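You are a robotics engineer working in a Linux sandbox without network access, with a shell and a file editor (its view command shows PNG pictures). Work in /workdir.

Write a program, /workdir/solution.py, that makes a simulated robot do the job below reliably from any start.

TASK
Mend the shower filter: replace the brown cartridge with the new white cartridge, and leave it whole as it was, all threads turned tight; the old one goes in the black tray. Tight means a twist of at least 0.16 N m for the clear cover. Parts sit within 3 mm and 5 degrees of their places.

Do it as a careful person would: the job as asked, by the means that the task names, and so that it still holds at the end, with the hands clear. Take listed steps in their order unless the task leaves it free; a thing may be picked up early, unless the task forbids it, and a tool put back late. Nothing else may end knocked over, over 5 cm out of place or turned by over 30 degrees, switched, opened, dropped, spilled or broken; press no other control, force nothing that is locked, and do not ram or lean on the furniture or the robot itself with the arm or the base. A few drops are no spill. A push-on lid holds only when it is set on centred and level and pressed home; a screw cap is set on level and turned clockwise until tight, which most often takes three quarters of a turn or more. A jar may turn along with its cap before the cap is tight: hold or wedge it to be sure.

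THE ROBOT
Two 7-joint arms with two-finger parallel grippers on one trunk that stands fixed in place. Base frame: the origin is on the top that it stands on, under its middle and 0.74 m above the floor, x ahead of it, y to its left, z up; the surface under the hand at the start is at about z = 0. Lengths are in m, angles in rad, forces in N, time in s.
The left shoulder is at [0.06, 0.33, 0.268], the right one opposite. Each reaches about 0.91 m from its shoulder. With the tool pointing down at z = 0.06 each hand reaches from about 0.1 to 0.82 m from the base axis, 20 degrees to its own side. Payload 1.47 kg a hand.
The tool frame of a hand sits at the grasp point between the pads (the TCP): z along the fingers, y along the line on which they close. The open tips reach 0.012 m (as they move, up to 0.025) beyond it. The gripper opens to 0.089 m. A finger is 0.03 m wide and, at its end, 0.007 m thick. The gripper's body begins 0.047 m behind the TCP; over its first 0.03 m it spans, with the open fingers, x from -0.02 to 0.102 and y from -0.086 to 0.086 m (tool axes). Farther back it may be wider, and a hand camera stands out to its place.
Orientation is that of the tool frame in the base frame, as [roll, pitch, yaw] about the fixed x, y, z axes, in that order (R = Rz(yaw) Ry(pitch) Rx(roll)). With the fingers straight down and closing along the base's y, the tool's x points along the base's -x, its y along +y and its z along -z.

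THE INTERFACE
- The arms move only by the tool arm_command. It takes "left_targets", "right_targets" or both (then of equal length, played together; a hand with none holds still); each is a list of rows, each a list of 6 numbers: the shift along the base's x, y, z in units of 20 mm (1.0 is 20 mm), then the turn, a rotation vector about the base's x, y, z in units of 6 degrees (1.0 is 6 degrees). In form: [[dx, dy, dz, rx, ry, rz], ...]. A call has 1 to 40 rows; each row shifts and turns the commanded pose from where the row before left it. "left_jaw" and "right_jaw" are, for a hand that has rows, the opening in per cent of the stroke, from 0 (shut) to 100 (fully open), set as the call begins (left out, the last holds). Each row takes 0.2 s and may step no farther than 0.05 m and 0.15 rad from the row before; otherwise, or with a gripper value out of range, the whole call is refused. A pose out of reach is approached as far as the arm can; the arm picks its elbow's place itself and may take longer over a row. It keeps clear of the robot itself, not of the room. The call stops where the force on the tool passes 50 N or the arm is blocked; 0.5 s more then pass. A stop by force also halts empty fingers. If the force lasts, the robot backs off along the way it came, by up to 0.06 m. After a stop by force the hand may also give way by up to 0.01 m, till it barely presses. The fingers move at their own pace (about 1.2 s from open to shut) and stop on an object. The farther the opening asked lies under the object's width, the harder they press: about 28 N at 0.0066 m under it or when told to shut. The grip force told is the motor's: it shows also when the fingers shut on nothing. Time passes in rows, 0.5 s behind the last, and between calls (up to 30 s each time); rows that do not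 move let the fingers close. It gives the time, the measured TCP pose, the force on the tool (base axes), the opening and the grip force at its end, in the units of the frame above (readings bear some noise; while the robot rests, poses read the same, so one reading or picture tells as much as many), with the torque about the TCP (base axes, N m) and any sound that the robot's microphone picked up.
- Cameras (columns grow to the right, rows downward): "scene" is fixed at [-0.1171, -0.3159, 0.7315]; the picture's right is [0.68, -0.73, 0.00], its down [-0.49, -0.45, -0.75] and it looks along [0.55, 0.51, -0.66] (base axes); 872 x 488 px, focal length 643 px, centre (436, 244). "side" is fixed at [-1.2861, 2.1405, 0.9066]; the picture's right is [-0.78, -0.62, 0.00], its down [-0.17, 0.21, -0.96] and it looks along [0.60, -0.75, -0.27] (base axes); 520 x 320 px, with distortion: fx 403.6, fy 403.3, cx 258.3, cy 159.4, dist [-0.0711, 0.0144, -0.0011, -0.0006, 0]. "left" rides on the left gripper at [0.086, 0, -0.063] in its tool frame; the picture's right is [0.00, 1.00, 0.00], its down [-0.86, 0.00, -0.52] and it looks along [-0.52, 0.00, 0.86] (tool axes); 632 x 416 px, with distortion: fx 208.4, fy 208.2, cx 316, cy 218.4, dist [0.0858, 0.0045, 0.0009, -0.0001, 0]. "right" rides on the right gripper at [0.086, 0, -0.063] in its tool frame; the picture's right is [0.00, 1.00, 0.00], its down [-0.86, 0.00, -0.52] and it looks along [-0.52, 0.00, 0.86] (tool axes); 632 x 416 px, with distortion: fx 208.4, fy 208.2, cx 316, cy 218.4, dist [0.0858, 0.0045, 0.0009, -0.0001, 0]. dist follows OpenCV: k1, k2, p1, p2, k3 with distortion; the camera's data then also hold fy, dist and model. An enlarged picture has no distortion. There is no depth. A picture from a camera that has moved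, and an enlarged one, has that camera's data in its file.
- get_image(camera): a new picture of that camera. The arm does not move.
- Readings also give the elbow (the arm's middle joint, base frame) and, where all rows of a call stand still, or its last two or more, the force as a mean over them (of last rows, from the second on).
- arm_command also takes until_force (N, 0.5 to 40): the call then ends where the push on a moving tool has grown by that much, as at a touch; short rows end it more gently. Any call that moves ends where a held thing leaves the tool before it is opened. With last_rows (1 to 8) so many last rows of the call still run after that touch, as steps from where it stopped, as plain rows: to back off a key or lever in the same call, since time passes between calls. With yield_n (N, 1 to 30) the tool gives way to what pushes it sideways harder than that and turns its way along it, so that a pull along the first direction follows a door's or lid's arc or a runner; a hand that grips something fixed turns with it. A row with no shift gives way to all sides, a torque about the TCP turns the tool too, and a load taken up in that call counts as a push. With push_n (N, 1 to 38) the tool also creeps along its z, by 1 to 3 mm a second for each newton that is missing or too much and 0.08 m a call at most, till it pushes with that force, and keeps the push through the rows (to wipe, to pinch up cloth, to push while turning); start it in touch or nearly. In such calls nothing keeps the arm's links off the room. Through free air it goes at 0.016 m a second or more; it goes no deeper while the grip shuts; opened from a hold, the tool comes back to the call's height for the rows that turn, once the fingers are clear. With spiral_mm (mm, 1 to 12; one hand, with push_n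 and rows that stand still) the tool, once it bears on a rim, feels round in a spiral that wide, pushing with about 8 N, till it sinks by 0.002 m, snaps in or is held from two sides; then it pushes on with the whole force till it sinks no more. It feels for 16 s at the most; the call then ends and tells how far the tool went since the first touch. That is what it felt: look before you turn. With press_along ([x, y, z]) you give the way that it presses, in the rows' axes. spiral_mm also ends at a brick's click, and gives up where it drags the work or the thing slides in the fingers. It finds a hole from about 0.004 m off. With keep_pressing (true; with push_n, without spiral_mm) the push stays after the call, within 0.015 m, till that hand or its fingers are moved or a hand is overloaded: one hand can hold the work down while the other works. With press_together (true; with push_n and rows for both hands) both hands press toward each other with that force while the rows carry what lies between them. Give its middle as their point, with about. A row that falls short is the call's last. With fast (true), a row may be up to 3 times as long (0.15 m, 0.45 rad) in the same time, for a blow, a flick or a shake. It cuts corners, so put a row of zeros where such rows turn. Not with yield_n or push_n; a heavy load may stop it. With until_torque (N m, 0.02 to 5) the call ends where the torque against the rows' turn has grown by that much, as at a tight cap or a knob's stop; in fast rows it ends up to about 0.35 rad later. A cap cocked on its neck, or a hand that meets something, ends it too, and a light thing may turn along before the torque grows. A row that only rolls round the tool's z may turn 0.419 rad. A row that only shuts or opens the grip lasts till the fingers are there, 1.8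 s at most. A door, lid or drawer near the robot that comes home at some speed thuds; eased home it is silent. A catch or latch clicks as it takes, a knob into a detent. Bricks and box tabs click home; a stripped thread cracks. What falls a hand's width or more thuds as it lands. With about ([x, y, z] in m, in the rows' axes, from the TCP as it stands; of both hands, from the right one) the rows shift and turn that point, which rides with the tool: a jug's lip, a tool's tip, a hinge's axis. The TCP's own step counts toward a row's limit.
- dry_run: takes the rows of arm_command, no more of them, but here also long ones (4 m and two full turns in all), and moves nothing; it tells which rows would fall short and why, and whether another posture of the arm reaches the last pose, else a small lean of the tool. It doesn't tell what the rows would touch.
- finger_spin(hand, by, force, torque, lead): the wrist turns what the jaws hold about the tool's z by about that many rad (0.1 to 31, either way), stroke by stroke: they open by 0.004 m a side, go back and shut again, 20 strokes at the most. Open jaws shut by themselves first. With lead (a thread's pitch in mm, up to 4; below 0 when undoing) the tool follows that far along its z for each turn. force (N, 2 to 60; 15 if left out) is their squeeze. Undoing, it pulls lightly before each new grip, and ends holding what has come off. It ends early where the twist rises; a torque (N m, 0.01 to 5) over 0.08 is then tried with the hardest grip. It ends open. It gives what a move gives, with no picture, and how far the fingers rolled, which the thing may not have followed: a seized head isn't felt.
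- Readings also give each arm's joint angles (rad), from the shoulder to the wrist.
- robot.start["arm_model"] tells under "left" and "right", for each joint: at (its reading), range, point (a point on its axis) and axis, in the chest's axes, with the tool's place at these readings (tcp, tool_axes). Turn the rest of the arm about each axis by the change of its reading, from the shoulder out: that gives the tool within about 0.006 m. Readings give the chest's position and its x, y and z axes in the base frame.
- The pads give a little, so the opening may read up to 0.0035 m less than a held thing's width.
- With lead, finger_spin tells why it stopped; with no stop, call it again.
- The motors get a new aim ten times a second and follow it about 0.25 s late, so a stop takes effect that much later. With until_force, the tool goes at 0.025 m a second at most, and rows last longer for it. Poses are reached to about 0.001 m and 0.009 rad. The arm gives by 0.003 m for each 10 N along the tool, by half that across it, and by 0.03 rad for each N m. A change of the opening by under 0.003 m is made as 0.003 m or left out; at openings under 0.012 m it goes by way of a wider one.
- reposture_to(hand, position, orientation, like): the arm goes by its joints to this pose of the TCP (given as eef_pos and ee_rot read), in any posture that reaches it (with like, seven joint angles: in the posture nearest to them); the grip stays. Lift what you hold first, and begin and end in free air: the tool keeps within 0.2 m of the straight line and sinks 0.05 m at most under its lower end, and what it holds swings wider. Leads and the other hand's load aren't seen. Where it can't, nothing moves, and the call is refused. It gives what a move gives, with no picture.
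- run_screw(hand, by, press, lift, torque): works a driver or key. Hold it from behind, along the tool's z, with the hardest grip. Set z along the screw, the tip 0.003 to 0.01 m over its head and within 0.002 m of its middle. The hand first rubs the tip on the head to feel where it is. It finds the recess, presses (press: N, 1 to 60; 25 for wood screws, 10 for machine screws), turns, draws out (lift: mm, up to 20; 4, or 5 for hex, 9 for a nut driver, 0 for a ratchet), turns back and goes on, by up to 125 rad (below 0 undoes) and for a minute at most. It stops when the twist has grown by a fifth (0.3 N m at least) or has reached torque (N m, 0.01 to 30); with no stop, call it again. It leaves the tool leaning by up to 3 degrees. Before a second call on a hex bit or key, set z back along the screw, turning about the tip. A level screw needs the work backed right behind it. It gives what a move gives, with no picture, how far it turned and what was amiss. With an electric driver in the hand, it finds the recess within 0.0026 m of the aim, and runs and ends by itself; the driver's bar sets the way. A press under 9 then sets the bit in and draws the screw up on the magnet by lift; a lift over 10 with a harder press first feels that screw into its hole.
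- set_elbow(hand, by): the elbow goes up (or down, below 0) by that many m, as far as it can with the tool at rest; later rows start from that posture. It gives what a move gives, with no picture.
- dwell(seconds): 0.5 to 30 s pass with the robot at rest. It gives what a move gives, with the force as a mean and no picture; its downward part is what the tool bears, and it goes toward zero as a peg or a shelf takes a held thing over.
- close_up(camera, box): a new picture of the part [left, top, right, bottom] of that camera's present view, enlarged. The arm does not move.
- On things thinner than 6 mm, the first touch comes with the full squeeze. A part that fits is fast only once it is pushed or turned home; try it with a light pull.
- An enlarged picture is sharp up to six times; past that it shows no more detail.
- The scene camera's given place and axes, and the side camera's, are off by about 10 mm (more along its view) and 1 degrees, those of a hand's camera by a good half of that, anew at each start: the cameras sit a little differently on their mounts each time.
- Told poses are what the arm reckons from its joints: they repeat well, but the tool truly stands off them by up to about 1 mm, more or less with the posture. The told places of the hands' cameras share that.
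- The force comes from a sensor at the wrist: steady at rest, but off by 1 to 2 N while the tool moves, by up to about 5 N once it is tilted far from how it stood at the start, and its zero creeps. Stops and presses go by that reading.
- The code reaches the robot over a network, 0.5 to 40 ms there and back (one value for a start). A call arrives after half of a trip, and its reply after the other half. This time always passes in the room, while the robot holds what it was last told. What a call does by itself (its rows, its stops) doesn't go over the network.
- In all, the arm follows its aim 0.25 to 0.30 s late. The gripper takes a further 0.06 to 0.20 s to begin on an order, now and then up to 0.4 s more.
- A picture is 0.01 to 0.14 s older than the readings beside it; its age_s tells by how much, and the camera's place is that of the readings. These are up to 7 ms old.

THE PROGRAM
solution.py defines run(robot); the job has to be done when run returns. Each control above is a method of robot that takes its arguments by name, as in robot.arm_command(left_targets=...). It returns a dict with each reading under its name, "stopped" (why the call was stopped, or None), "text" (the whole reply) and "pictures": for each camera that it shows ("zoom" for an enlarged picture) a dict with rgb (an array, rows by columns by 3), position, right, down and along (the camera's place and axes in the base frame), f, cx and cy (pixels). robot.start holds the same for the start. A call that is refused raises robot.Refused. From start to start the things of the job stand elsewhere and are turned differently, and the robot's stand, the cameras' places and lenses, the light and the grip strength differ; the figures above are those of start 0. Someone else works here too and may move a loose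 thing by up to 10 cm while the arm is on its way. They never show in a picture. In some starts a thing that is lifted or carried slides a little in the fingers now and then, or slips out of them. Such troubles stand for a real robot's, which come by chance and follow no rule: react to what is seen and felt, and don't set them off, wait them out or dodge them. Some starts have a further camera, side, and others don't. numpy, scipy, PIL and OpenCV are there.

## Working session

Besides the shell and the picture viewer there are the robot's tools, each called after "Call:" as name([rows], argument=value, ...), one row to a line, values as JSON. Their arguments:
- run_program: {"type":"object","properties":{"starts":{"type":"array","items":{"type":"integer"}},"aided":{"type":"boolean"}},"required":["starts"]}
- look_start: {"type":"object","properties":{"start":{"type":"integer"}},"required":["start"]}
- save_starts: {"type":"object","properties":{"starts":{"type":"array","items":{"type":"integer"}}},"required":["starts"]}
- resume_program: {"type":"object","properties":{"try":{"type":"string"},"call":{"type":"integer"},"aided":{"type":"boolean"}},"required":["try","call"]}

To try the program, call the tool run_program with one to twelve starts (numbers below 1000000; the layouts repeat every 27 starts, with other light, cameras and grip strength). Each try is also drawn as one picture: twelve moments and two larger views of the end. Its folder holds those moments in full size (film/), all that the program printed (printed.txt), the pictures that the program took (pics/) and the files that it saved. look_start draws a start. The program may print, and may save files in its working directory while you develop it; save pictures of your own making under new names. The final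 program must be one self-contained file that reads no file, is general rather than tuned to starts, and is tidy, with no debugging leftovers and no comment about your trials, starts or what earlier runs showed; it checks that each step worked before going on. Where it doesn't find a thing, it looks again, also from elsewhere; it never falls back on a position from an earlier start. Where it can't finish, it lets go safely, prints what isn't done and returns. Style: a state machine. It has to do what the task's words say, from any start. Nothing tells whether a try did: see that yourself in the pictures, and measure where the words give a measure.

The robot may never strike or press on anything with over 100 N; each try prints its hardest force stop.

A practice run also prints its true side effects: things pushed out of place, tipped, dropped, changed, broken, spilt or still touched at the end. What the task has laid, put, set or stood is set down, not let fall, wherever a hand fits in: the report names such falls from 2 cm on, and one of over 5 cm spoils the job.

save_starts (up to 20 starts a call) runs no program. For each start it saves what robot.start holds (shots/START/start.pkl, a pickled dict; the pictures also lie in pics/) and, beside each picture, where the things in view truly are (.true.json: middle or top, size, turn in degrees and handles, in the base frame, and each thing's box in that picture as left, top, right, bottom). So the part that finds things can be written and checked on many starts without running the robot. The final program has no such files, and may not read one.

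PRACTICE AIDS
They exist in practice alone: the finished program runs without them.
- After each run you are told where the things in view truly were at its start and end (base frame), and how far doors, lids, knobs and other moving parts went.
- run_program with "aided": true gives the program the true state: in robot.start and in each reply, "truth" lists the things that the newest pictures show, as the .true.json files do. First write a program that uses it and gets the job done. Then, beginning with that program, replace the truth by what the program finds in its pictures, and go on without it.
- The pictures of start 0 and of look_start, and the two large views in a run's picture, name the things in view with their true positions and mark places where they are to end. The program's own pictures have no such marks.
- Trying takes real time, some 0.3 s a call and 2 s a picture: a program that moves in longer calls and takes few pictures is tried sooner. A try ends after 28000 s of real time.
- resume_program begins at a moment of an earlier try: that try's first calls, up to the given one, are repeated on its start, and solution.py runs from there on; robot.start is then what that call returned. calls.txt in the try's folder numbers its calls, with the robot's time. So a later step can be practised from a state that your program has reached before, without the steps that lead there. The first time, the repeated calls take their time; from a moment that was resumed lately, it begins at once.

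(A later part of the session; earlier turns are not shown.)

Call:
run_program(starts=[5530,5531,5532,5533,5534,5536], aided=true)

```text
start 5530: the program ran to its end; ended at 904 s after 706 calls; force stops 0; side effects: none; picture: runs/068_start5530/film.png
truly, at the start (base frame, m): shower filter body middle [0.224, 0.105, 0.024], turned -124.0 degrees; white cartridge middle [0.247, 0.276, 0.054], turned -85.0 degrees; steel sieve middle [0.224, 0.105, 0.087], turned -124.0 degrees; red seal middle [0.224, 0.105, 0.097], turned -124.0 degrees; clear cover middle [0.224, 0.105, 0.078], turned -124.0 degrees; brown cartridge middle [0.224, 0.105, 0.061], turned -124.0 degrees; black tray top [0.21, -0.078, 0.005], turned -62.0 degrees; shower filter leaflet middle [0.554, 0.063, 0.133], turned -95.0 degrees; spares tray middle [0.273, 0.324, 0.008], turned -85.0 degrees; toy boat middle [0.2, 0.65, 0.018], turned -20.0 degrees; black tray middle [0.21, -0.078, 0.011], turned -62.0 degrees
truly, at the end (base frame, m): shower filter body middle [0.221, 0.107, 0.024], turned -124.0 degrees; white cartridge middle [0.221, 0.107, 0.061], turned -155.0 degrees; steel sieve middle [0.222, 0.107, 0.087], turned 156.0 degrees; red seal middle [0.221, 0.107, 0.097], turned 25.0 degrees; clear cover middle [0.221, 0.107, 0.078], turned 5.0 degrees; brown cartridge middle [0.201, -0.077, 0.054], turned 66.0 degrees; black tray top [0.21, -0.078, 0.005], turned -62.0 degrees; spares tray middle [0.273, 0.324, 0.008], turned -85.0 degrees; toy boat middle [0.2, 0.65, 0.018], turned -20.0 degrees
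INJECTED drop sieve fit/settle/glide [0.2497 0.1089 0.15  ]
fit: the sieve slipped from the fingers
INJECTED drop seal fit/feel/glide [0.226  0.1007 0.1168]
fit: the seal slipped from the fingers
pick: the cover slipped from the fingers
tighten: the cover does not get tight
Done: the cartridge is replaced and the cover tightened with at least 0.22 N m.
SUMMARY calls 706 pictures 272 setbacks {('FIT', 'sieve'): 1, ('FIT', 'seal'): 1, ('PICK', 'cover'): 1, ('TIGHTEN', 'cover'): 1} cpu 134

start 5531: the program ran to its end; ended at 948 s after 703 calls; force stops 0; side effects: none; picture: runs/068_start5531/film.png
truly, at the start (base frame, m): shower filter body middle [0.503, 0.093, 0.024], turned 64.0 degrees; white cartridge middle [0.468, -0.084, 0.054], turned 83.0 degrees; steel sieve middle [0.503, 0.093, 0.087], turned 64.0 degrees; clear cover middle [0.503, 0.093, 0.078], turned 64.0 degrees; brown cartridge middle [0.503, 0.093, 0.061], turned 64.0 degrees; black tray top [0.487, 0.317, 0.005], turned 58.0 degrees; black tray middle [0.487, 0.317, 0.011], turned 58.0 degrees; shower filter leaflet middle [0.181, 0.025, 0.133], turned 91.0 degrees; spares tray middle [0.433, -0.125, 0.008], turned 83.0 degrees
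truly, at the end (base frame, m): shower filter body middle [0.515, 0.095, 0.024], turned 55.0 degrees; white cartridge middle [0.515, 0.094, 0.061], turned 38.0 degrees; steel sieve middle [0.514, 0.094, 0.087], turned 95.0 degrees; red seal middle [0.515, 0.094, 0.097], turned 103.0 degrees; clear cover middle [0.515, 0.095, 0.078], turned 155.0 degrees; brown cartridge middle [0.486, 0.316, 0.054], turned 161.0 degrees; black tray top [0.487, 0.317, 0.005], turned 58.0 degrees; folding card middle [0.163, -0.69, 0.132], turned 90.0 degrees; toy boat middle [0.5, -0.45, 0.018], turned 160.0 degrees; black tray middle [0.487, 0.317, 0.011], turned 58.0 degrees
INJECTED drop seal pull/withdraw/jaw/rest [0.5075 0.0966 0.1496]
park: the seal slipped from the fingers
INJECTED drop sieve fit/feel/glide [0.5069 0.0917 0.1182]
fit: the sieve slipped from the fingers
pick: the right hand has no proper grip on the cover
Done: the cartridge is replaced and the cover tightened with at least 0.19 N m.
SUMMARY calls 703 pictures 232 setbacks {('PARK', 'seal'): 1, ('FIT', 'sieve'): 1, ('PICK', 'cover'): 1} cpu 110

start 5532: the program ran to its end; ended at 739 s after 532 calls; force stops 0; side effects: none; picture: runs/068_start5532/film.png
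truly, at the start (base frame, m): shower filter body middle [0.232, 0.117, 0.024], turned -111.0 degrees; white cartridge middle [0.232, 0.264, 0.054], turned -89.0 degrees; steel sieve middle [0.232, 0.117, 0.087], turned -111.0 degrees; red seal middle [0.232, 0.117, 0.097], turned -111.0 degrees; clear cover middle [0.232, 0.117, 0.078], turned -111.0 degrees; brown cartridge middle [0.232, 0.117, 0.061], turned -111.0 degrees; black tray top [0.221, -0.052, 0.005], turned -80.0 degrees; shower filter leaflet middle [0.551, 0.095, 0.133], turned -98.0 degrees; spares tray middle [0.261, 0.31, 0.008], turned -89.0 degrees; toy boat middle [0.2, 0.65, 0.018], turned -20.0 degrees; black tray middle [0.221, -0.052, 0.011], turned -80.0 degrees
truly, at the end (base frame, m): shower filter body middle [0.228, 0.11, 0.024], turned -113.0 degrees; white cartridge middle [0.228, 0.11, 0.061], turned -144.0 degrees; steel sieve middle [0.228, 0.11, 0.087], turned -153.0 degrees; red seal middle [0.228, 0.11, 0.097], turned 136.0 degrees; clear cover middle [0.228, 0.11, 0.078], turned -101.0 degrees; brown cartridge middle [0.215, -0.051, 0.054], turned -61.0 degrees; black tray top [0.221, -0.052, 0.005], turned -80.0 degrees; spares tray middle [0.261, 0.31, 0.008], turned -89.0 degrees; toy boat middle [0.2, 0.65, 0.018], turned -20.0 degrees
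INJECTED drop seal pull/withdraw/glide [0.231  0.116  0.1517]
park: the seal slipped from the fingers
Done: the cartridge is replaced and the cover tightened with at least 0.23 N m.
SUMMARY calls 532 pictures 153 setbacks {('PARK', 'seal'): 1} cpu 79

start 5533: the program ran to its end; ended at 794 s after 541 calls; force stops 0; side effects: none; picture: runs/068_start5533/film.png
truly, at the start (base frame, m): shower filter body middle [0.231, 0.117, 0.024], turned -41.0 degrees; white cartridge middle [0.291, 0.301, 0.054], turned -82.0 degrees; steel sieve middle [0.231, 0.117, 0.087], turned -41.0 degrees; red seal middle [0.231, 0.117, 0.097], turned -41.0 degrees; clear cover middle [0.231, 0.117, 0.078], turned -41.0 degrees; brown cartridge middle [0.231, 0.117, 0.061], turned -41.0 degrees; black tray top [0.28, -0.052, 0.005], turned -118.0 degrees; shower filter leaflet middle [0.595, 0.216, 0.133], turned -85.0 degrees; black tray middle [0.28, -0.052, 0.011], turned -118.0 degrees; spares tray middle [0.314, 0.349, 0.008], turned -82.0 degrees; toy boat middle [0.25, 0.7, 0.018], turned -20.0 degrees
truly, at the end (base frame, m): shower filter body middle [0.236, 0.117, 0.024], turned -41.0 degrees; white cartridge middle [0.235, 0.118, 0.061], turned -164.0 degrees; steel sieve middle [0.236, 0.118, 0.087], turned -137.0 degrees; red seal middle [0.235, 0.118, 0.097], turned 146.0 degrees; clear cover middle [0.236, 0.117, 0.078], turned 117.0 degrees; brown cartridge middle [0.285, -0.039, 0.054], turned 153.0 degrees; black tray top [0.28, -0.052, 0.005], turned -118.0 degrees; spares tray middle [0.314, 0.349, 0.008], turned -82.0 degrees; toy boat middle [0.25, 0.7, 0.018], turned -20.0 degrees
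INJECTED drop sieve park/set_down/feel/glide [ 0.1741 -0.1446  0.1502]
park: the sieve slipped from the fingers
draw: the left arm has no clear way
draw: the left arm has no clear way
tighten: the cover does not get tight
Done: the cartridge is replaced and the cover tightened with at least 0.23 N m.
SUMMARY calls 541 pictures 119 setbacks {('PARK', 'sieve'): 1, ('DRAW', 'sieve'): 2, ('TIGHTEN', 'cover'): 1} cpu 73

start 5534: the program ran to its end; ended at 739 s after 573 calls; force stops 0; side effects: none; picture: runs/068_start5534/film.png
truly, at the start (base frame, m): shower filter body middle [0.202, 0.118, 0.024], turned -81.0 degrees; white cartridge middle [0.25, 0.275, 0.054], turned -90.0 degrees; steel sieve middle [0.202, 0.118, 0.087], turned -81.0 degrees; clear cover middle [0.202, 0.118, 0.078], turned -81.0 degrees; brown cartridge middle [0.202, 0.118, 0.061], turned -81.0 degrees; black tray top [0.288, -0.111, 0.005], turned -102.0 degrees; shower filter leaflet middle [0.538, 0.197, 0.133], turned -97.0 degrees; spares tray middle [0.28, 0.32, 0.008], turned -90.0 degrees; black tray middle [0.288, -0.111, 0.011], turned -102.0 degrees; toy boat middle [0.2, 0.65, 0.018], turned -20.0 degrees
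truly, at the end (base frame, m): shower filter body middle [0.207, 0.116, 0.024], turned -86.0 degrees; white cartridge middle [0.207, 0.116, 0.061], turned -164.0 degrees; steel sieve middle [0.207, 0.116, 0.087], turned -52.0 degrees; red seal middle [0.207, 0.115, 0.097], turned -29.0 degrees; clear cover middle [0.207, 0.116, 0.078], turned -39.0 degrees; brown cartridge middle [0.291, -0.109, 0.054], turned 107.0 degrees; black tray top [0.288, -0.111, 0.005], turned -102.0 degrees; spares tray middle [0.28, 0.32, 0.008], turned -90.0 degrees; toy boat middle [0.2, 0.65, 0.018], turned -20.0 degrees
INJECTED drop seal pull/withdraw/jaw/rest [0.2037 0.1168 0.1483]
park: the seal slipped from the fingers
INJECTED drop sieve fit/settle/glide [0.2053 0.1173 0.1169]
fit: the sieve slipped from the fingers
Done: the cartridge is replaced and the cover tightened with at least 0.23 N m.
SUMMARY calls 573 pictures 217 setbacks {('PARK', 'seal'): 1, ('FIT', 'sieve'): 1} cpu 94

start 5536: the program ran to its end; ended at 799 s after 589 calls; force stops 0; side effects: none; picture: runs/068_start5536/film.png
truly, at the start (base frame, m): shower filter body middle [0.551, -0.085, 0.024], turned 95.0 degrees; white cartridge middle [0.464, -0.217, 0.054], turned 91.0 degrees; steel sieve middle [0.551, -0.085, 0.087], turned 95.0 degrees; red seal middle [0.551, -0.085, 0.097], turned 95.0 degrees; clear cover middle [0.551, -0.085, 0.078], turned 95.0 degrees; brown cartridge middle [0.551, -0.085, 0.061], turned 95.0 degrees; black tray top [0.458, 0.118, 0.005], turned 50.0 degrees; spares tray middle [0.435, -0.263, 0.008], turned 91.0 degrees; shower filter leaflet middle [0.188, 0.018, 0.133], turned 91.0 degrees; black tray middle [0.458, 0.118, 0.011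], turned 50.0 degrees; toy boat middle [0.5, -0.6, 0.018], turned 160.0 degrees
truly, at the end (base frame, m): shower filter body middle [0.552, -0.083, 0.024], turned 95.0 degrees; white cartridge middle [0.552, -0.082, 0.061], turned 41.0 degrees; steel sieve middle [0.552, -0.083, 0.087], turned 178.0 degrees; red seal middle [0.552, -0.083, 0.097], turned 179.0 degrees; clear cover middle [0.552, -0.083, 0.078], turned -144.0 degrees; brown cartridge middle [0.46, 0.117, 0.054], turned 141.0 degrees; black tray top [0.458, 0.118, 0.005], turned 50.0 degrees; toy boat middle [0.5, -0.6, 0.018], turned 160.0 degrees; spares tray middle [0.435, -0.263, 0.008], turned 91.0 degrees
INJECTED drop seal pull/withdraw/stand_by/look_from/travel/swing [ 0.5542 -0.079   0.1599]
park: the seal slipped from the fingers
Done: the cartridge is replaced and the cover tightened with at least 0.22 N m.
SUMMARY calls 589 pictures 168 setbacks {('PARK', 'seal'): 1} cpu 88
```

```bash
cd /workdir/dev && cat build.sh && ./build.sh final; cp /workdir/solution.py final_v4.txt; wc -l /workdir/solution.py; awk 'length>124' /workdir/solution.py; python3 -m pyflakes /workdir/solution.py; grep -n -i "truth\|debug\|open(\|imwrite\|\.save(" /workdir/solution.py
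```

```text
#!/bin/bash
# build.sh stub|debug|final
cd /workdir/dev/src
case $1 in
 stub) cat p1.py stub.py p3.py debug.py;;
 debug) cat p1.py p2a.py p2b.py p3.py debug.py;;
 final) cat p1.py p2a.py p2b.py p3.py;;
esac > /workdir/solution.py
python3 -m pyflakes /workdir/solution.py 2>/dev/null; python3 -c "import ast;ast.parse(open('/workdir/solution.py').read())"; wc -l /workdir/solution.py
2012 /workdir/solution.py
2012 /workdir/solution.py
python3.13: No module named pyflakes
```

```bash
sleep 2; sed -n 1,520p /workdir/solution.py
```

```text
"""Replace the cartridge of a shower filter with a two-armed robot.

The filter is a stack: body, cartridge (push fit), sieve (loose), seal (push
fit) and a screwed cover.  One hand, the worker, handles the parts from above;
the other, the helper, holds the filter down while the push fits are pulled.
Things are found by matching their outlines in the hand cameras' pictures.
The job itself is the state machine in class Job.
"""
from collections import Counter
from contextlib import suppress
from copy import copy
from dataclasses import dataclass, field
from enum import Enum, auto
from functools import cached_property
from itertools import chain, product, takewhile

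import cv2
import numpy as np
from scipy.spatial.transform import Rotation

X, Y, Z = np.eye(3)
DEG = np.pi / 180


class Stuck(Exception):
    """A step cannot be carried out."""


class NoWay(Stuck):
    """An arm has no clear posture or path for a move."""


class Lost(Stuck):
    """A thing is not where it was last known to be."""

    def __init__(self, thing, how):
        super().__init__(f"the {thing.kind} {how}")
        self.thing = thing


# ---------------------------------------------------------------- geometry

def turn(axis, angle):
    """Rotation matrices about a unit axis, one for each angle."""
    cross = np.cross(np.eye(3), axis)
    angle = np.asarray(angle, float)[..., None, None]
    return np.eye(3) + np.sin(angle) * cross + (1 - np.cos(angle)) * (cross @ cross)


def apply(rotation, vector):
    return (rotation @ np.asarray(vector)[..., None])[..., 0]


def inverse(rotation):
    return np.swapaxes(rotation, -1, -2)


def dot(a, b):
    return np.einsum("...i,...i", a, b)


def norm(vector):
    return np.sqrt(dot(vector, vector))


def unit(vector):
    return vector / np.maximum(norm(vector), 1e-12)[..., None]


def wrap(angle):
    return (angle + np.pi) % (2 * np.pi) - np.pi


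def bearing(vector):
    return np.arctan2(vector[1], vector[0])


def at_height(point, z):
    return np.array([point[0], point[1], z])


def hand_axes(heading, lean=0.0):
    """Tool axes with the fingers down, leaning toward where the camera looks."""
    return turn(Z, heading) @ turn(Y, -lean) @ np.diag([-1.0, 1.0, -1.0])


def tip_reach(opening):
    """How far the finger tips stand beyond the TCP; they swing on 55 mm links."""
    return np.sqrt(0.055 ** 2 - ((opening - 0.017) / 2) ** 2) - 0.0296


# ------------------------------------------------------------------ things

@dataclass(frozen=True)
class Part:
    radius: float
    height: float
    seat: float        # height of its underside in the whole filter
    mouth: float       # height at which it meets the part that takes it
    grip_at: float     # height of the finger tips over its underside
    grip_width: float


OLD, NEW, SIEVE, SEAL, COVER = "brown cartridge", "white cartridge", "sieve", "seal", "cover"
BODY, SCRAP, SPARES, LEAFLET = "filter", "black tray", "spares tray", "leaflet"
RINGS = SIEVE, SEAL
PARTS = {
    OLD: Part(0.020, 0.097, 0.012, 0.047, 0.076, 0.0115),
    NEW: Part(0.020, 0.097, 0.012, 0.047, 0.046, 0.040),
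    SIEVE: Part(0.020, 0.010, 0.082, 0.109, 0.0015, 0.040),
    SEAL: Part(0.0135, 0.010, 0.092, 0.109, 0.0015, 0.027),
    COVER: Part(0.029, 0.085, 0.035, 0.109, 0.042, 0.058),
}
TRAYS = {SCRAP: (0.065, 0.080, 0.022), SPARES: (0.105, 0.1125, 0.016)}  # half sides, height
TRAY_FLOOR, TRAY_WALL = 0.005, 0.008
DRUM, STEM = 0.070, 0.006  # height of a cartridge without its stem, and the stem's radius
SHEET_HALF, SHEET_FOOT, SHEET_TOP = 0.21, np.array([0, -0.0965, 0.002]), np.array([0, 0.045, 0.265])


@dataclass
class Thing:
    kind: str
    foot: np.ndarray  # the middle of its underside
    axes: np.ndarray = field(default_factory=lambda: np.eye(3))

    @property
    def middle(self):
        return self.foot + self.axes[:, 2] * (PARTS[self.kind].height / 2 if self.kind in PARTS else 0)

    @property
    def tilt(self):
        return np.arccos(np.clip(self.axes[2, 2], -1, 1))

    @property
    def pointing(self):
        """The bearing toward which it is tilted."""
        return bearing(self.axes[:, 2])

    @property
    def fallen(self):
        return self.tilt > 25 * DEG

    @property
    def bottom(self):
        """The height of this part's lowest point."""
        part = PARTS[self.kind]
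        return self.middle[2] - part.height / 2 * abs(np.cos(self.tilt)) - part.radius * np.sin(self.tilt)

    @property
    def top(self):
        return 2 * self.middle[2] - self.bottom

    def axis_at(self, z):
        return self.foot + self.axes[:, 2] * (z - self.foot[2]) / self.axes[2, 2]

    def moved(self, shift, rotation=np.eye(3), about=0.0):
        return Thing(self.kind, rotation @ (self.foot - about) + about + shift, rotation @ self.axes)

    def flipped(self):
        return self.moved(0, turn(self.axes[:, 0], np.pi), self.middle)

    def covers(self, points, inset=0.0):
        """Whether points lie over this tray."""
        return (np.abs((points - self.foot) @ self.axes)[..., :2] + inset < TRAYS[self.kind][:2]).all(-1)

    def corners(self):
        """Points round what the thing stands on."""
        a, b = TRAYS.get(self.kind, (SHEET_HALF, -SHEET_FOOT[1]) if self.kind == LEAFLET else (0.02, 0.02))[:2]
        return [self.foot + self.axes @ (x, y, 0) for x, y in product((-a, a), (-b, b))]

    def solids(self):
        """Boxes (three half sizes) and cylinders (two), with middle and axes."""
        square = np.eye(3)
        if self.kind in PARTS:
            part = PARTS[self.kind]
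            sizes = [(part.radius, DRUM), (STEM, part.height)] if self.kind in (OLD, NEW) else [(part.radius, part.height)]
            return [((radius, height / 2), Z * height / 2, square) for radius, height in sizes]
        if self.kind == BODY:
            return [((0.029, 0.0235), Z * 0.0235, square), ((0.049, 0.013, 0.016), Z * 0.016, square)]
        if self.kind in TRAYS:
            a, b, h = TRAYS[self.kind]
            w = TRAY_WALL / 2
            return ([((a, b, TRAY_FLOOR), np.zeros(3), square)]
                    + [((w, b, h), X * s * (a - w), square) for s in (-1, 1)]
                    + [((a, w, h), Y * s * (b - w), square) for s in (-1, 1)])
        slope = SHEET_TOP - SHEET_FOOT
        return [((SHEET_HALF, norm(slope) / 2, 0.006), SHEET_FOOT + slope / 2,
                 turn(X, np.arctan2(slope[2], slope[1]))),
                ((SHEET_HALF, 0.05, 0.15), Y * 0.045, square)]

    def distance(self, points):
        """Signed distance of points from the thing's surface."""
        local = (points - self.foot) @ self.axes
        nearest = np.inf
        for half, middle, axes in self.solids():
            p = np.abs((local - middle) @ axes)
            if len(half) == 2:
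                p = np.stack([norm(p[..., :2]), p[..., 2]], -1)
            out = p - half
            nearest = np.minimum(nearest, norm(np.maximum(out, 0)) + np.minimum(out.max(-1), 0))
        return nearest


# -------------------------------------------------------------------- arms

STROKE = 0.0888
GIVE = 0.0003  # m per N along the tool
# Balls that cover the right arm with all joints at zero: link, x, y, z from the shoulder, radius.
LINK_BALLS = np.array([
    (0, 0, 0, -.22, .06), (0, 0, 0, -.16, .055), (0, 0, 0, -.11, .055),
    (1, 0, 0, -.06, .055), (1, 0, 0, 0, .057), (1, 0, .045, 0, .052), (2, 0, .085, 0, .052),
    (2, 0, .09, .055, .05), (2, 0, .085, .11, .052), (2, 0, .045, .11, .052), (2, 0, 0, .115, .06),
    (3, 0, 0, .18, .06), (3, .03, .03, .24, .055), (3, .0525, .025, .293, .055),
    (3, .0525, -.03, .293, .055), (4, .0525, -.07, .293, .058), (4, .015, -.08, .35, .05),
    (4, -.025, -.07, .41, .055), (4, -.025, -.01, .41, .055), (4, -.025, 0, .46, .05),
    (5, -.025, 0, .51, .05), (5, -.025, -.05, .57, .045), (5, -.025, -.062, .6355, .048),
    (6, -.025, -.02, .6355, .047), (6, -.025, .028, .6355, .047), (6, -.065, .018, .6355, .047),
    (6, -.101, 0, .625, .043), (6, -.101, 0, .668, .042)])
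# Balls that cover the gripper's body, the box on its back and the camera, in tool axes.
HAND_BALLS = np.array([
    (0, 0, -.172, .044), (0, .012, -.13, .038), (0, -.012, -.13, .038),
    (0, .022, -.095, .033), (0, -.022, -.095, .033),
    (0, .03, -.066, .025), (0, 0, -.066, .025), (0, -.03, -.066, .025),
    (-.042, .007, -.093, .018), (-.042, -.007, -.093, .018), (-.042, 0, -.11, .02),
    (.06, 0, -.11, .013), (.094, 0, -.083, .021)])
MAST_BALLS = np.array([(.01, 0, .03, .06)] + [(.02 - .27 * z, 0, z, .04) for z in np.arange(.08, .7, .05)])


class Arm:
    """Kinematics, readings and plain moves of one arm."""

    def __init__(self, robot, side, readings):
        self.robot, self.side, self.readings = robot, side, readings
        model = robot.start["arm_model"][side]
        chest = np.array(robot.start["chest position"])
        self.limits = np.array(model["range"])
        self.pivots, self.spindles = np.array(model["point"]) + chest, unit(np.array(model["axis"]))
        frames = self.frames(-np.array(model["at"]))
        self.pivots = np.array([r @ p + t for (r, t), p in zip(frames, self.pivots)])
        self.spindles = np.round([r @ a for (r, _), a in zip(frames, self.spindles)])
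        rotation, shift = frames[7]
        self.zero_tcp = rotation @ (model["tcp"] + chest) + shift
        self.zero_axes = np.round(rotation @ np.array(model["tool_axes"]).T)
        self.shoulder = self.pivots[0]
        self.sense = self.spindles[0, 2]  # the arms are mirror images
        self.outward = np.sign(self.shoulder[1])
        self.load = None          # the held part, as a Thing in tool axes
        self.tare = np.zeros(2)   # push and twist on the wrist just before the last grip
        self.mount = np.zeros(6)  # correction of the camera's told place and axes
        self.calibrated = False

    # Kinematics, each for any array of postures.

    def frames(self, q):
        rotation, shift = turn(Z, 0 * q[..., 0]), 0 * q[..., :3]
        frames = [(rotation, shift)]
        for i, (pivot, spindle) in enumerate(zip(self.pivots, self.spindles)):
            step = turn(spindle, q[..., i])
            shift = shift + apply(rotation, pivot - step @ pivot)
            rotation = rotation @ step
            frames.append((rotation, shift))
        return frames

    def pose_at(self, q):
        rotation, shift = self.frames(q)[7]
        return rotation @ self.zero_tcp + shift, rotation @ self.zero_axes

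    def postures(self, tcp, axes, roll):
        """The four postures that give a tool pose with the last joint at roll; NaN for none."""
        upper, fore = self.pivots[3] - self.shoulder, self.pivots[5] - self.pivots[3]
        wrist = axes @ self.zero_axes.T @ turn(Z, -self.sense * roll)
        span = tcp - wrist @ (self.zero_tcp - self.pivots[5]) - self.shoulder
        with np.errstate(invalid="ignore", divide="ignore"):
            bend = np.arccos((norm(span) ** 2 - upper @ upper - fore @ fore) / (2 * norm(upper) * norm(fore)))
            q4 = bend + np.arctan2(upper[0], upper[2]) - np.arctan2(fore[0], fore[2])
            chord, line, hinge = unit(upper + turn(Y, q4) @ fore), unit(span), wrist[..., 1]
            slant = q4 - np.arctan2(chord[..., 0], chord[..., 2])
            along = (hinge * line).sum(-1)
            across = hinge - along[..., None] * line
            cosine = (-along / np.tan(slant) / norm(across))[..., None]
            sine = np.sqrt(1 - cosine ** 2)
        flat = np.stack([chord, np.cross(Y, chord), np.broadcast_to(Y, chord.shape)], -2)
        found = []
        for elbow, flip in product((-1, 1), repeat=2):
            normal = cosine * unit(across) + elbow * sine * np.cross(line, unit(across))
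            ball = np.stack([line, normal, np.cross(line, normal)], -1) @ flat
            rest = inverse(ball @ turn(Y, q4)) @ wrist
            found.append(np.stack([
                self.sense * np.arctan2(flip * ball[..., 1, 2], flip * ball[..., 0, 2]),
                flip * np.arccos(np.clip(ball[..., 2, 2], -1, 1)),
                self.sense * np.arctan2(flip * ball[..., 2, 1], -flip * ball[..., 2, 0]),
                q4,
                self.sense * np.arctan2(-rest[..., 0, 1], rest[..., 1, 1]),
                np.arctan2(-rest[..., 2, 0], rest[..., 2, 2]),
                np.broadcast_to(wrap(roll), q4.shape)], -1))
        return np.array(found)

    def easy_roll(self, tcp, axes):
        """The last joint's angle that turns the wrist toward the shoulder."""
        back = apply(self.zero_axes @ inverse(axes), self.shoulder - tcp)
        return -self.sense * np.arctan2(back[..., 1], back[..., 0])

    def balls(self, q, opening=None):
        """Middles, radii and links of the balls round the arm; fingers and load are link 8."""
        opening = self.opening if opening is None else opening
        tip, half = tip_reach(opening), opening / 2
        knuckles = [(0, s * (half + out), z, radius) for s in (-1, 1) for out, z, radius in
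                    ((0.034, 2 * tip - 0.092, 0.013), (0.012, tip - 0.05, 0.016))]
        fingers = [(x, s * (half + 0.004), tip - back, 0.007) for s, x, back in
                   product((-1, 1), (-0.009, 0.009), (0.007, 0.025))]
        if self.load:
            part = PARTS[self.load.kind]
            end = min(part.radius, part.height / 2)
            fingers += [(*(self.load.foot + self.load.axes[:, 2] * h), part.radius)
                        for h in np.linspace(end, part.height - end, 3)]
        hand = np.vstack([HAND_BALLS, knuckles, fingers])
        middles = np.vstack([LINK_BALLS[:, 1:4] * (1, -self.outward, 1) + self.shoulder,
                             hand[:, :3] @ self.zero_axes.T + self.zero_tcp])
        links = np.r_[LINK_BALLS[:, 0], [7] * (len(hand) - len(fingers)), [8] * len(fingers)]
        placed = [middles[np.minimum(links, 7) == i] @ inverse(rotation) + shift[..., None, :]
                  for i, (rotation, shift) in enumerate(self.frames(q))]
        return np.concatenate(placed, -2), np.r_[LINK_BALLS[:, 4], hand[:, 3]], links

    # Readings.

    def read(self, name):
        return np.array(self.readings[f"{self.side}_{name}"], float)

    tcp = property(lambda self: self.read("eef_pos"))
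    axes = property(lambda self: Rotation.from_euler("xyz", self.read("ee_rot")).as_matrix())
    heading = property(lambda self: np.arctan2(-self.axes[0, 1], self.axes[1, 1]))
    joints = property(lambda self: self.read("joint angles"))
    opening = property(lambda self: float(self.read("grip_width")))
    push = property(lambda self: self.read("force")[2])
    weight = property(lambda self: self.tare[0] - self.push)
    twist = property(lambda self: self.read("moment")[2] - self.tare[1])

    def carried(self):
        """The held part in base axes."""
        return Thing(self.load.kind, self.tcp + self.axes @ self.load.foot, self.axes @ self.load.axes)

    def take(self, thing):
        self.load = Thing(thing.kind, (thing.foot - self.tcp) @ self.axes, self.axes.T @ thing.axes)

    def unloaded(self):
        """The arm without what it holds, to plan later moves with."""
        arm = copy(self)
        arm.load = None
        return arm

    # Moves.

    def call(self, control, **arguments):
        reply = getattr(self.robot, control)(**arguments)
        self.readings.update(reply)
        if self.load and "left the tool" in (reply["stopped"] or ""):
            self.readings.update(self.robot.dwell(seconds=1.5))
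        if self.load and self.opening < 0.005:
            lost, self.load = self.carried(), None
            raise Lost(lost, "slipped from the fingers")
        return reply

    def rows(self, steps, **options):
        """Play steps (shift in m, turn in rad); tell whether they ran to their end."""
        options[f"{self.side}_targets"] = (np.array(steps) / np.repeat([0.02, 6 * DEG], 3)).tolist()
        return not self.call("arm_command", **options)["stopped"]

    def rest(self, rows=2, **options):
        self.rows(np.zeros((rows, 6)), **options)

    def jaw(self, opening):
        self.rest(1, **{f"{self.side}_jaw": float(np.clip(100 * opening / STROKE, 0, 100))})

    def spread(self, opening):
        if abs(opening - self.opening) > 0.003:
            self.jaw(opening)

    def grip(self, width, name):
        self.tare = self.push, self.read("moment")[2]
        self.jaw(0.0)
        if not -0.0045 < width - self.opening < (0.012 if name == SEAL else 0.0045):
            raise Stuck(f"the {self.side} hand has no proper grip on the {name}")

    def glide(self, tcp, axes=None, pace=0.02, **options):
        """Move in a straight line, by pace in each row."""
        swing = np.zeros(3) if axes is None else Rotation.from_matrix(axes @ self.axes.T).as_rotvec()
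        count = int(np.clip(np.ceil(max(norm(tcp - self.tcp) / pace, norm(swing) / 0.12)), 1, 40))
        return self.rows([np.r_[tcp - self.tcp, swing] / count] * count, **options)

    def rise(self, by, pace=0.02):
        self.glide(self.tcp + Z * by, pace=pace)

    def settle(self, tcp, axes, within=0.002):
        """Reach a pose in free air."""
        for _ in range(3):
            if norm((tcp - self.tcp) * (1, 1, 0.3)) < within and np.abs(axes - self.axes).max() < 0.01:
                break
            self.glide(tcp, axes, pace=0.01)

    def feel(self, tcp, force=4.0, axes=None, pace=0.004):
        """Move toward a pose until something holds the tool; tell whether it got there."""
        for _ in range(4):
            before = self.tcp
            if self.glide(tcp, axes, pace, until_force=force) or norm(self.tcp - before) < 0.001:
                break
        return norm(tcp - self.tcp) < 0.003 + GIVE * force

    def spin(self, angle, pace=0.4, **options):
        """Turn the upright tool counterclockwise as seen from above."""
        count = max(1, int(np.ceil(abs(angle) / pace)))
        return self.rows([np.r_[0, 0, 0, Z * angle / count]] * count, **options)

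    def bear(self, height, force):
        """Push straight down to a height or a force, in steps that undo the arm's sideways give."""
        start, axes, sunk = self.tcp, self.axes, 0.0
        for _ in range(40):
            before = self.tcp[2]
            if before < height + 0.0005 or self.push > force:
                break
            self.glide(at_height(start, max(before - min(sunk, 0.002), height) - 0.0015), axes, pace=0.002)
            sunk = before - self.tcp[2]

    def ease(self):
        """Take back the downward push that the arm's give has stored."""
        start, axes = self.tcp, self.axes
        for _ in range(8):
            if self.push < 4:
                break
            self.glide(at_height(start, self.tcp[2] + GIVE * min(1.2 * self.push, 10)), axes)


# ---------------------------------------------------------------- planning

RANKS_TRIED = (0, 1, 3, 7, 15, 30, 60, 120)  # plans of neighbouring ranks are much alike


@dataclass
class Plan:
    cost: float
    option: int
    poses: list
    postures: np.ndarray


class Planner:
    """Chooses postures and joint paths that keep the arms off the things and each other."""

    def __init__(self, arms, things):
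        self.arms, self.things = arms, things
        self.random = np.random.default_rng(0)

    def other(self, arm):
        return next(a for a in self.arms if a.side != arm.side)

    def landmarks(self):
        """Points that span the part of the table which is known."""
        corners = [point for thing in self.things.values() for point in thing.corners()]
        return np.array([arm.shoulder for arm in self.arms] + corners)

    def clearance(self, arm, q, opening=None, touching=(), other_q=None):
        """The narrowest gap for each posture; the gripper may meet the things in touching."""
        middles, radii, links = arm.balls(q, opening)
        gaps = middles[..., 2] - radii
        if touching:
            gaps[..., links == 8] = 1.0
        if LEAFLET not in self.things:  # the tallest thing may stand anywhere
            gaps[..., links >= 4] -= SHEET_TOP[2]
        sides = self.landmarks()[:, 1]  # and others as tall may stand beside the workplace
        inside = np.minimum(middles[..., 1] - sides.min(), sides.max() - middles[..., 1]) + 0.14
        gaps = np.minimum(gaps, np.hypot(*np.maximum([inside, middles[..., 2] - SHEET_TOP[2]], 0)) - radii)
        for name, thing in self.things.items():
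            points = middles
            if touching and thing.kind in TRAYS:  # fingers may go down to a tray's floor
                points = middles.copy()
                points[..., links == 8, 2] = np.maximum(points[..., links == 8, 2], radii[links == 8] + 0.016)
            gap = thing.distance(points) - radii
            if name in touching:
                gap[..., links >= 7] = 1.0
            gaps = np.minimum(gaps, gap)
        least = gaps[..., links >= 2].min(-1)

        def between(mine, theirs, their_radii):
            a = middles[..., mine, :]
            square = (a * a).sum(-1)[..., None] + (theirs * theirs).sum(-1)[..., None, :] - 2 * a @ inverse(theirs)
            return (np.sqrt(np.abs(square)) - radii[mine, None] - their_radii).min((-1, -2))

        other = self.other(arm)
        theirs, their_radii, _ = other.balls(other.joints if other_q is None else other_q)
        trunk = links <= 2
        return np.min([least, between(links >= 2, theirs, their_radii) - 0.008,
                       between(links >= 2, MAST_BALLS[:, :3], MAST_BALLS[:, 3]) - 0.008,
                       between(links >= 6, middles[..., trunk, :], radii[trunk])], 0)

    def plans(self, arm, options, rolls=12, bias=0.0, gap=0.003, **context):
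        """Clear postures, best first, for options that each are a short run of tool poses."""
        tcp = np.array([[pose[0] for pose in option] for option in options])
        axes = np.array([[pose[1] for pose in option] for option in options])
        roll = arm.easy_roll(tcp[:, :1], axes[:, :1]) + np.arange(rolls)[:, None, None] * 2 * np.pi / rolls
        q = arm.postures(tcp, axes, roll)
        first, twin = q[..., :1, :], q[[1, 0, 3, 2]]
        q = np.where((norm(twin - first) < norm(q - first))[..., None], twin, q).reshape(-1, tcp.shape[1], 7)
        option = np.arange(len(q)) % len(options)
        slack = np.minimum(q - arm.limits[:, 0], arm.limits[:, 1] - q).min((1, 2)) - 0.06
        change = np.ptp(q, axis=1).max(-1)
        keep = (slack > 0.02) & (change < 1.0) & (q[..., 3].min(1) > 0.7) & (q[..., 5].min(1) > 0.15)
        q, option, slack, change = q[keep], option[keep], slack[keep], change[keep]
        if not len(q):
            return []
        gaps = self.clearance(arm, q, **context).min(1)
        rotation, shift = arm.frames(q[:, -1])[3]
        elbow = (rotation @ arm.pivots[3] + shift)[:, 2]
        cost = (0.06 / np.clip(gaps, 0.001, 0.04) + 0.1 / np.minimum(slack, 0.5) + change - 4 * elbow
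                + 0.5 * np.abs(q[:, 0, 2]) + 0.8 * np.abs(q[:, 0, 4]) + 0.15 * norm(q[:, 0] - arm.joints)
                + np.broadcast_to(bias, len(options))[option])
        return [Plan(cost[i], option[i], options[option[i]], q[i]) for i in np.argsort(cost) if gaps[i] > gap]

    def raised(self, arm, q, by):
        """The posture near q with the tool that much higher, or q if there is none."""
        tcp, axes = arm.pose_at(q)
        near = arm.postures(tcp + Z * by, axes, q[6] + np.linspace(-0.3, 0.3, 13)).reshape(-1, 7)
```

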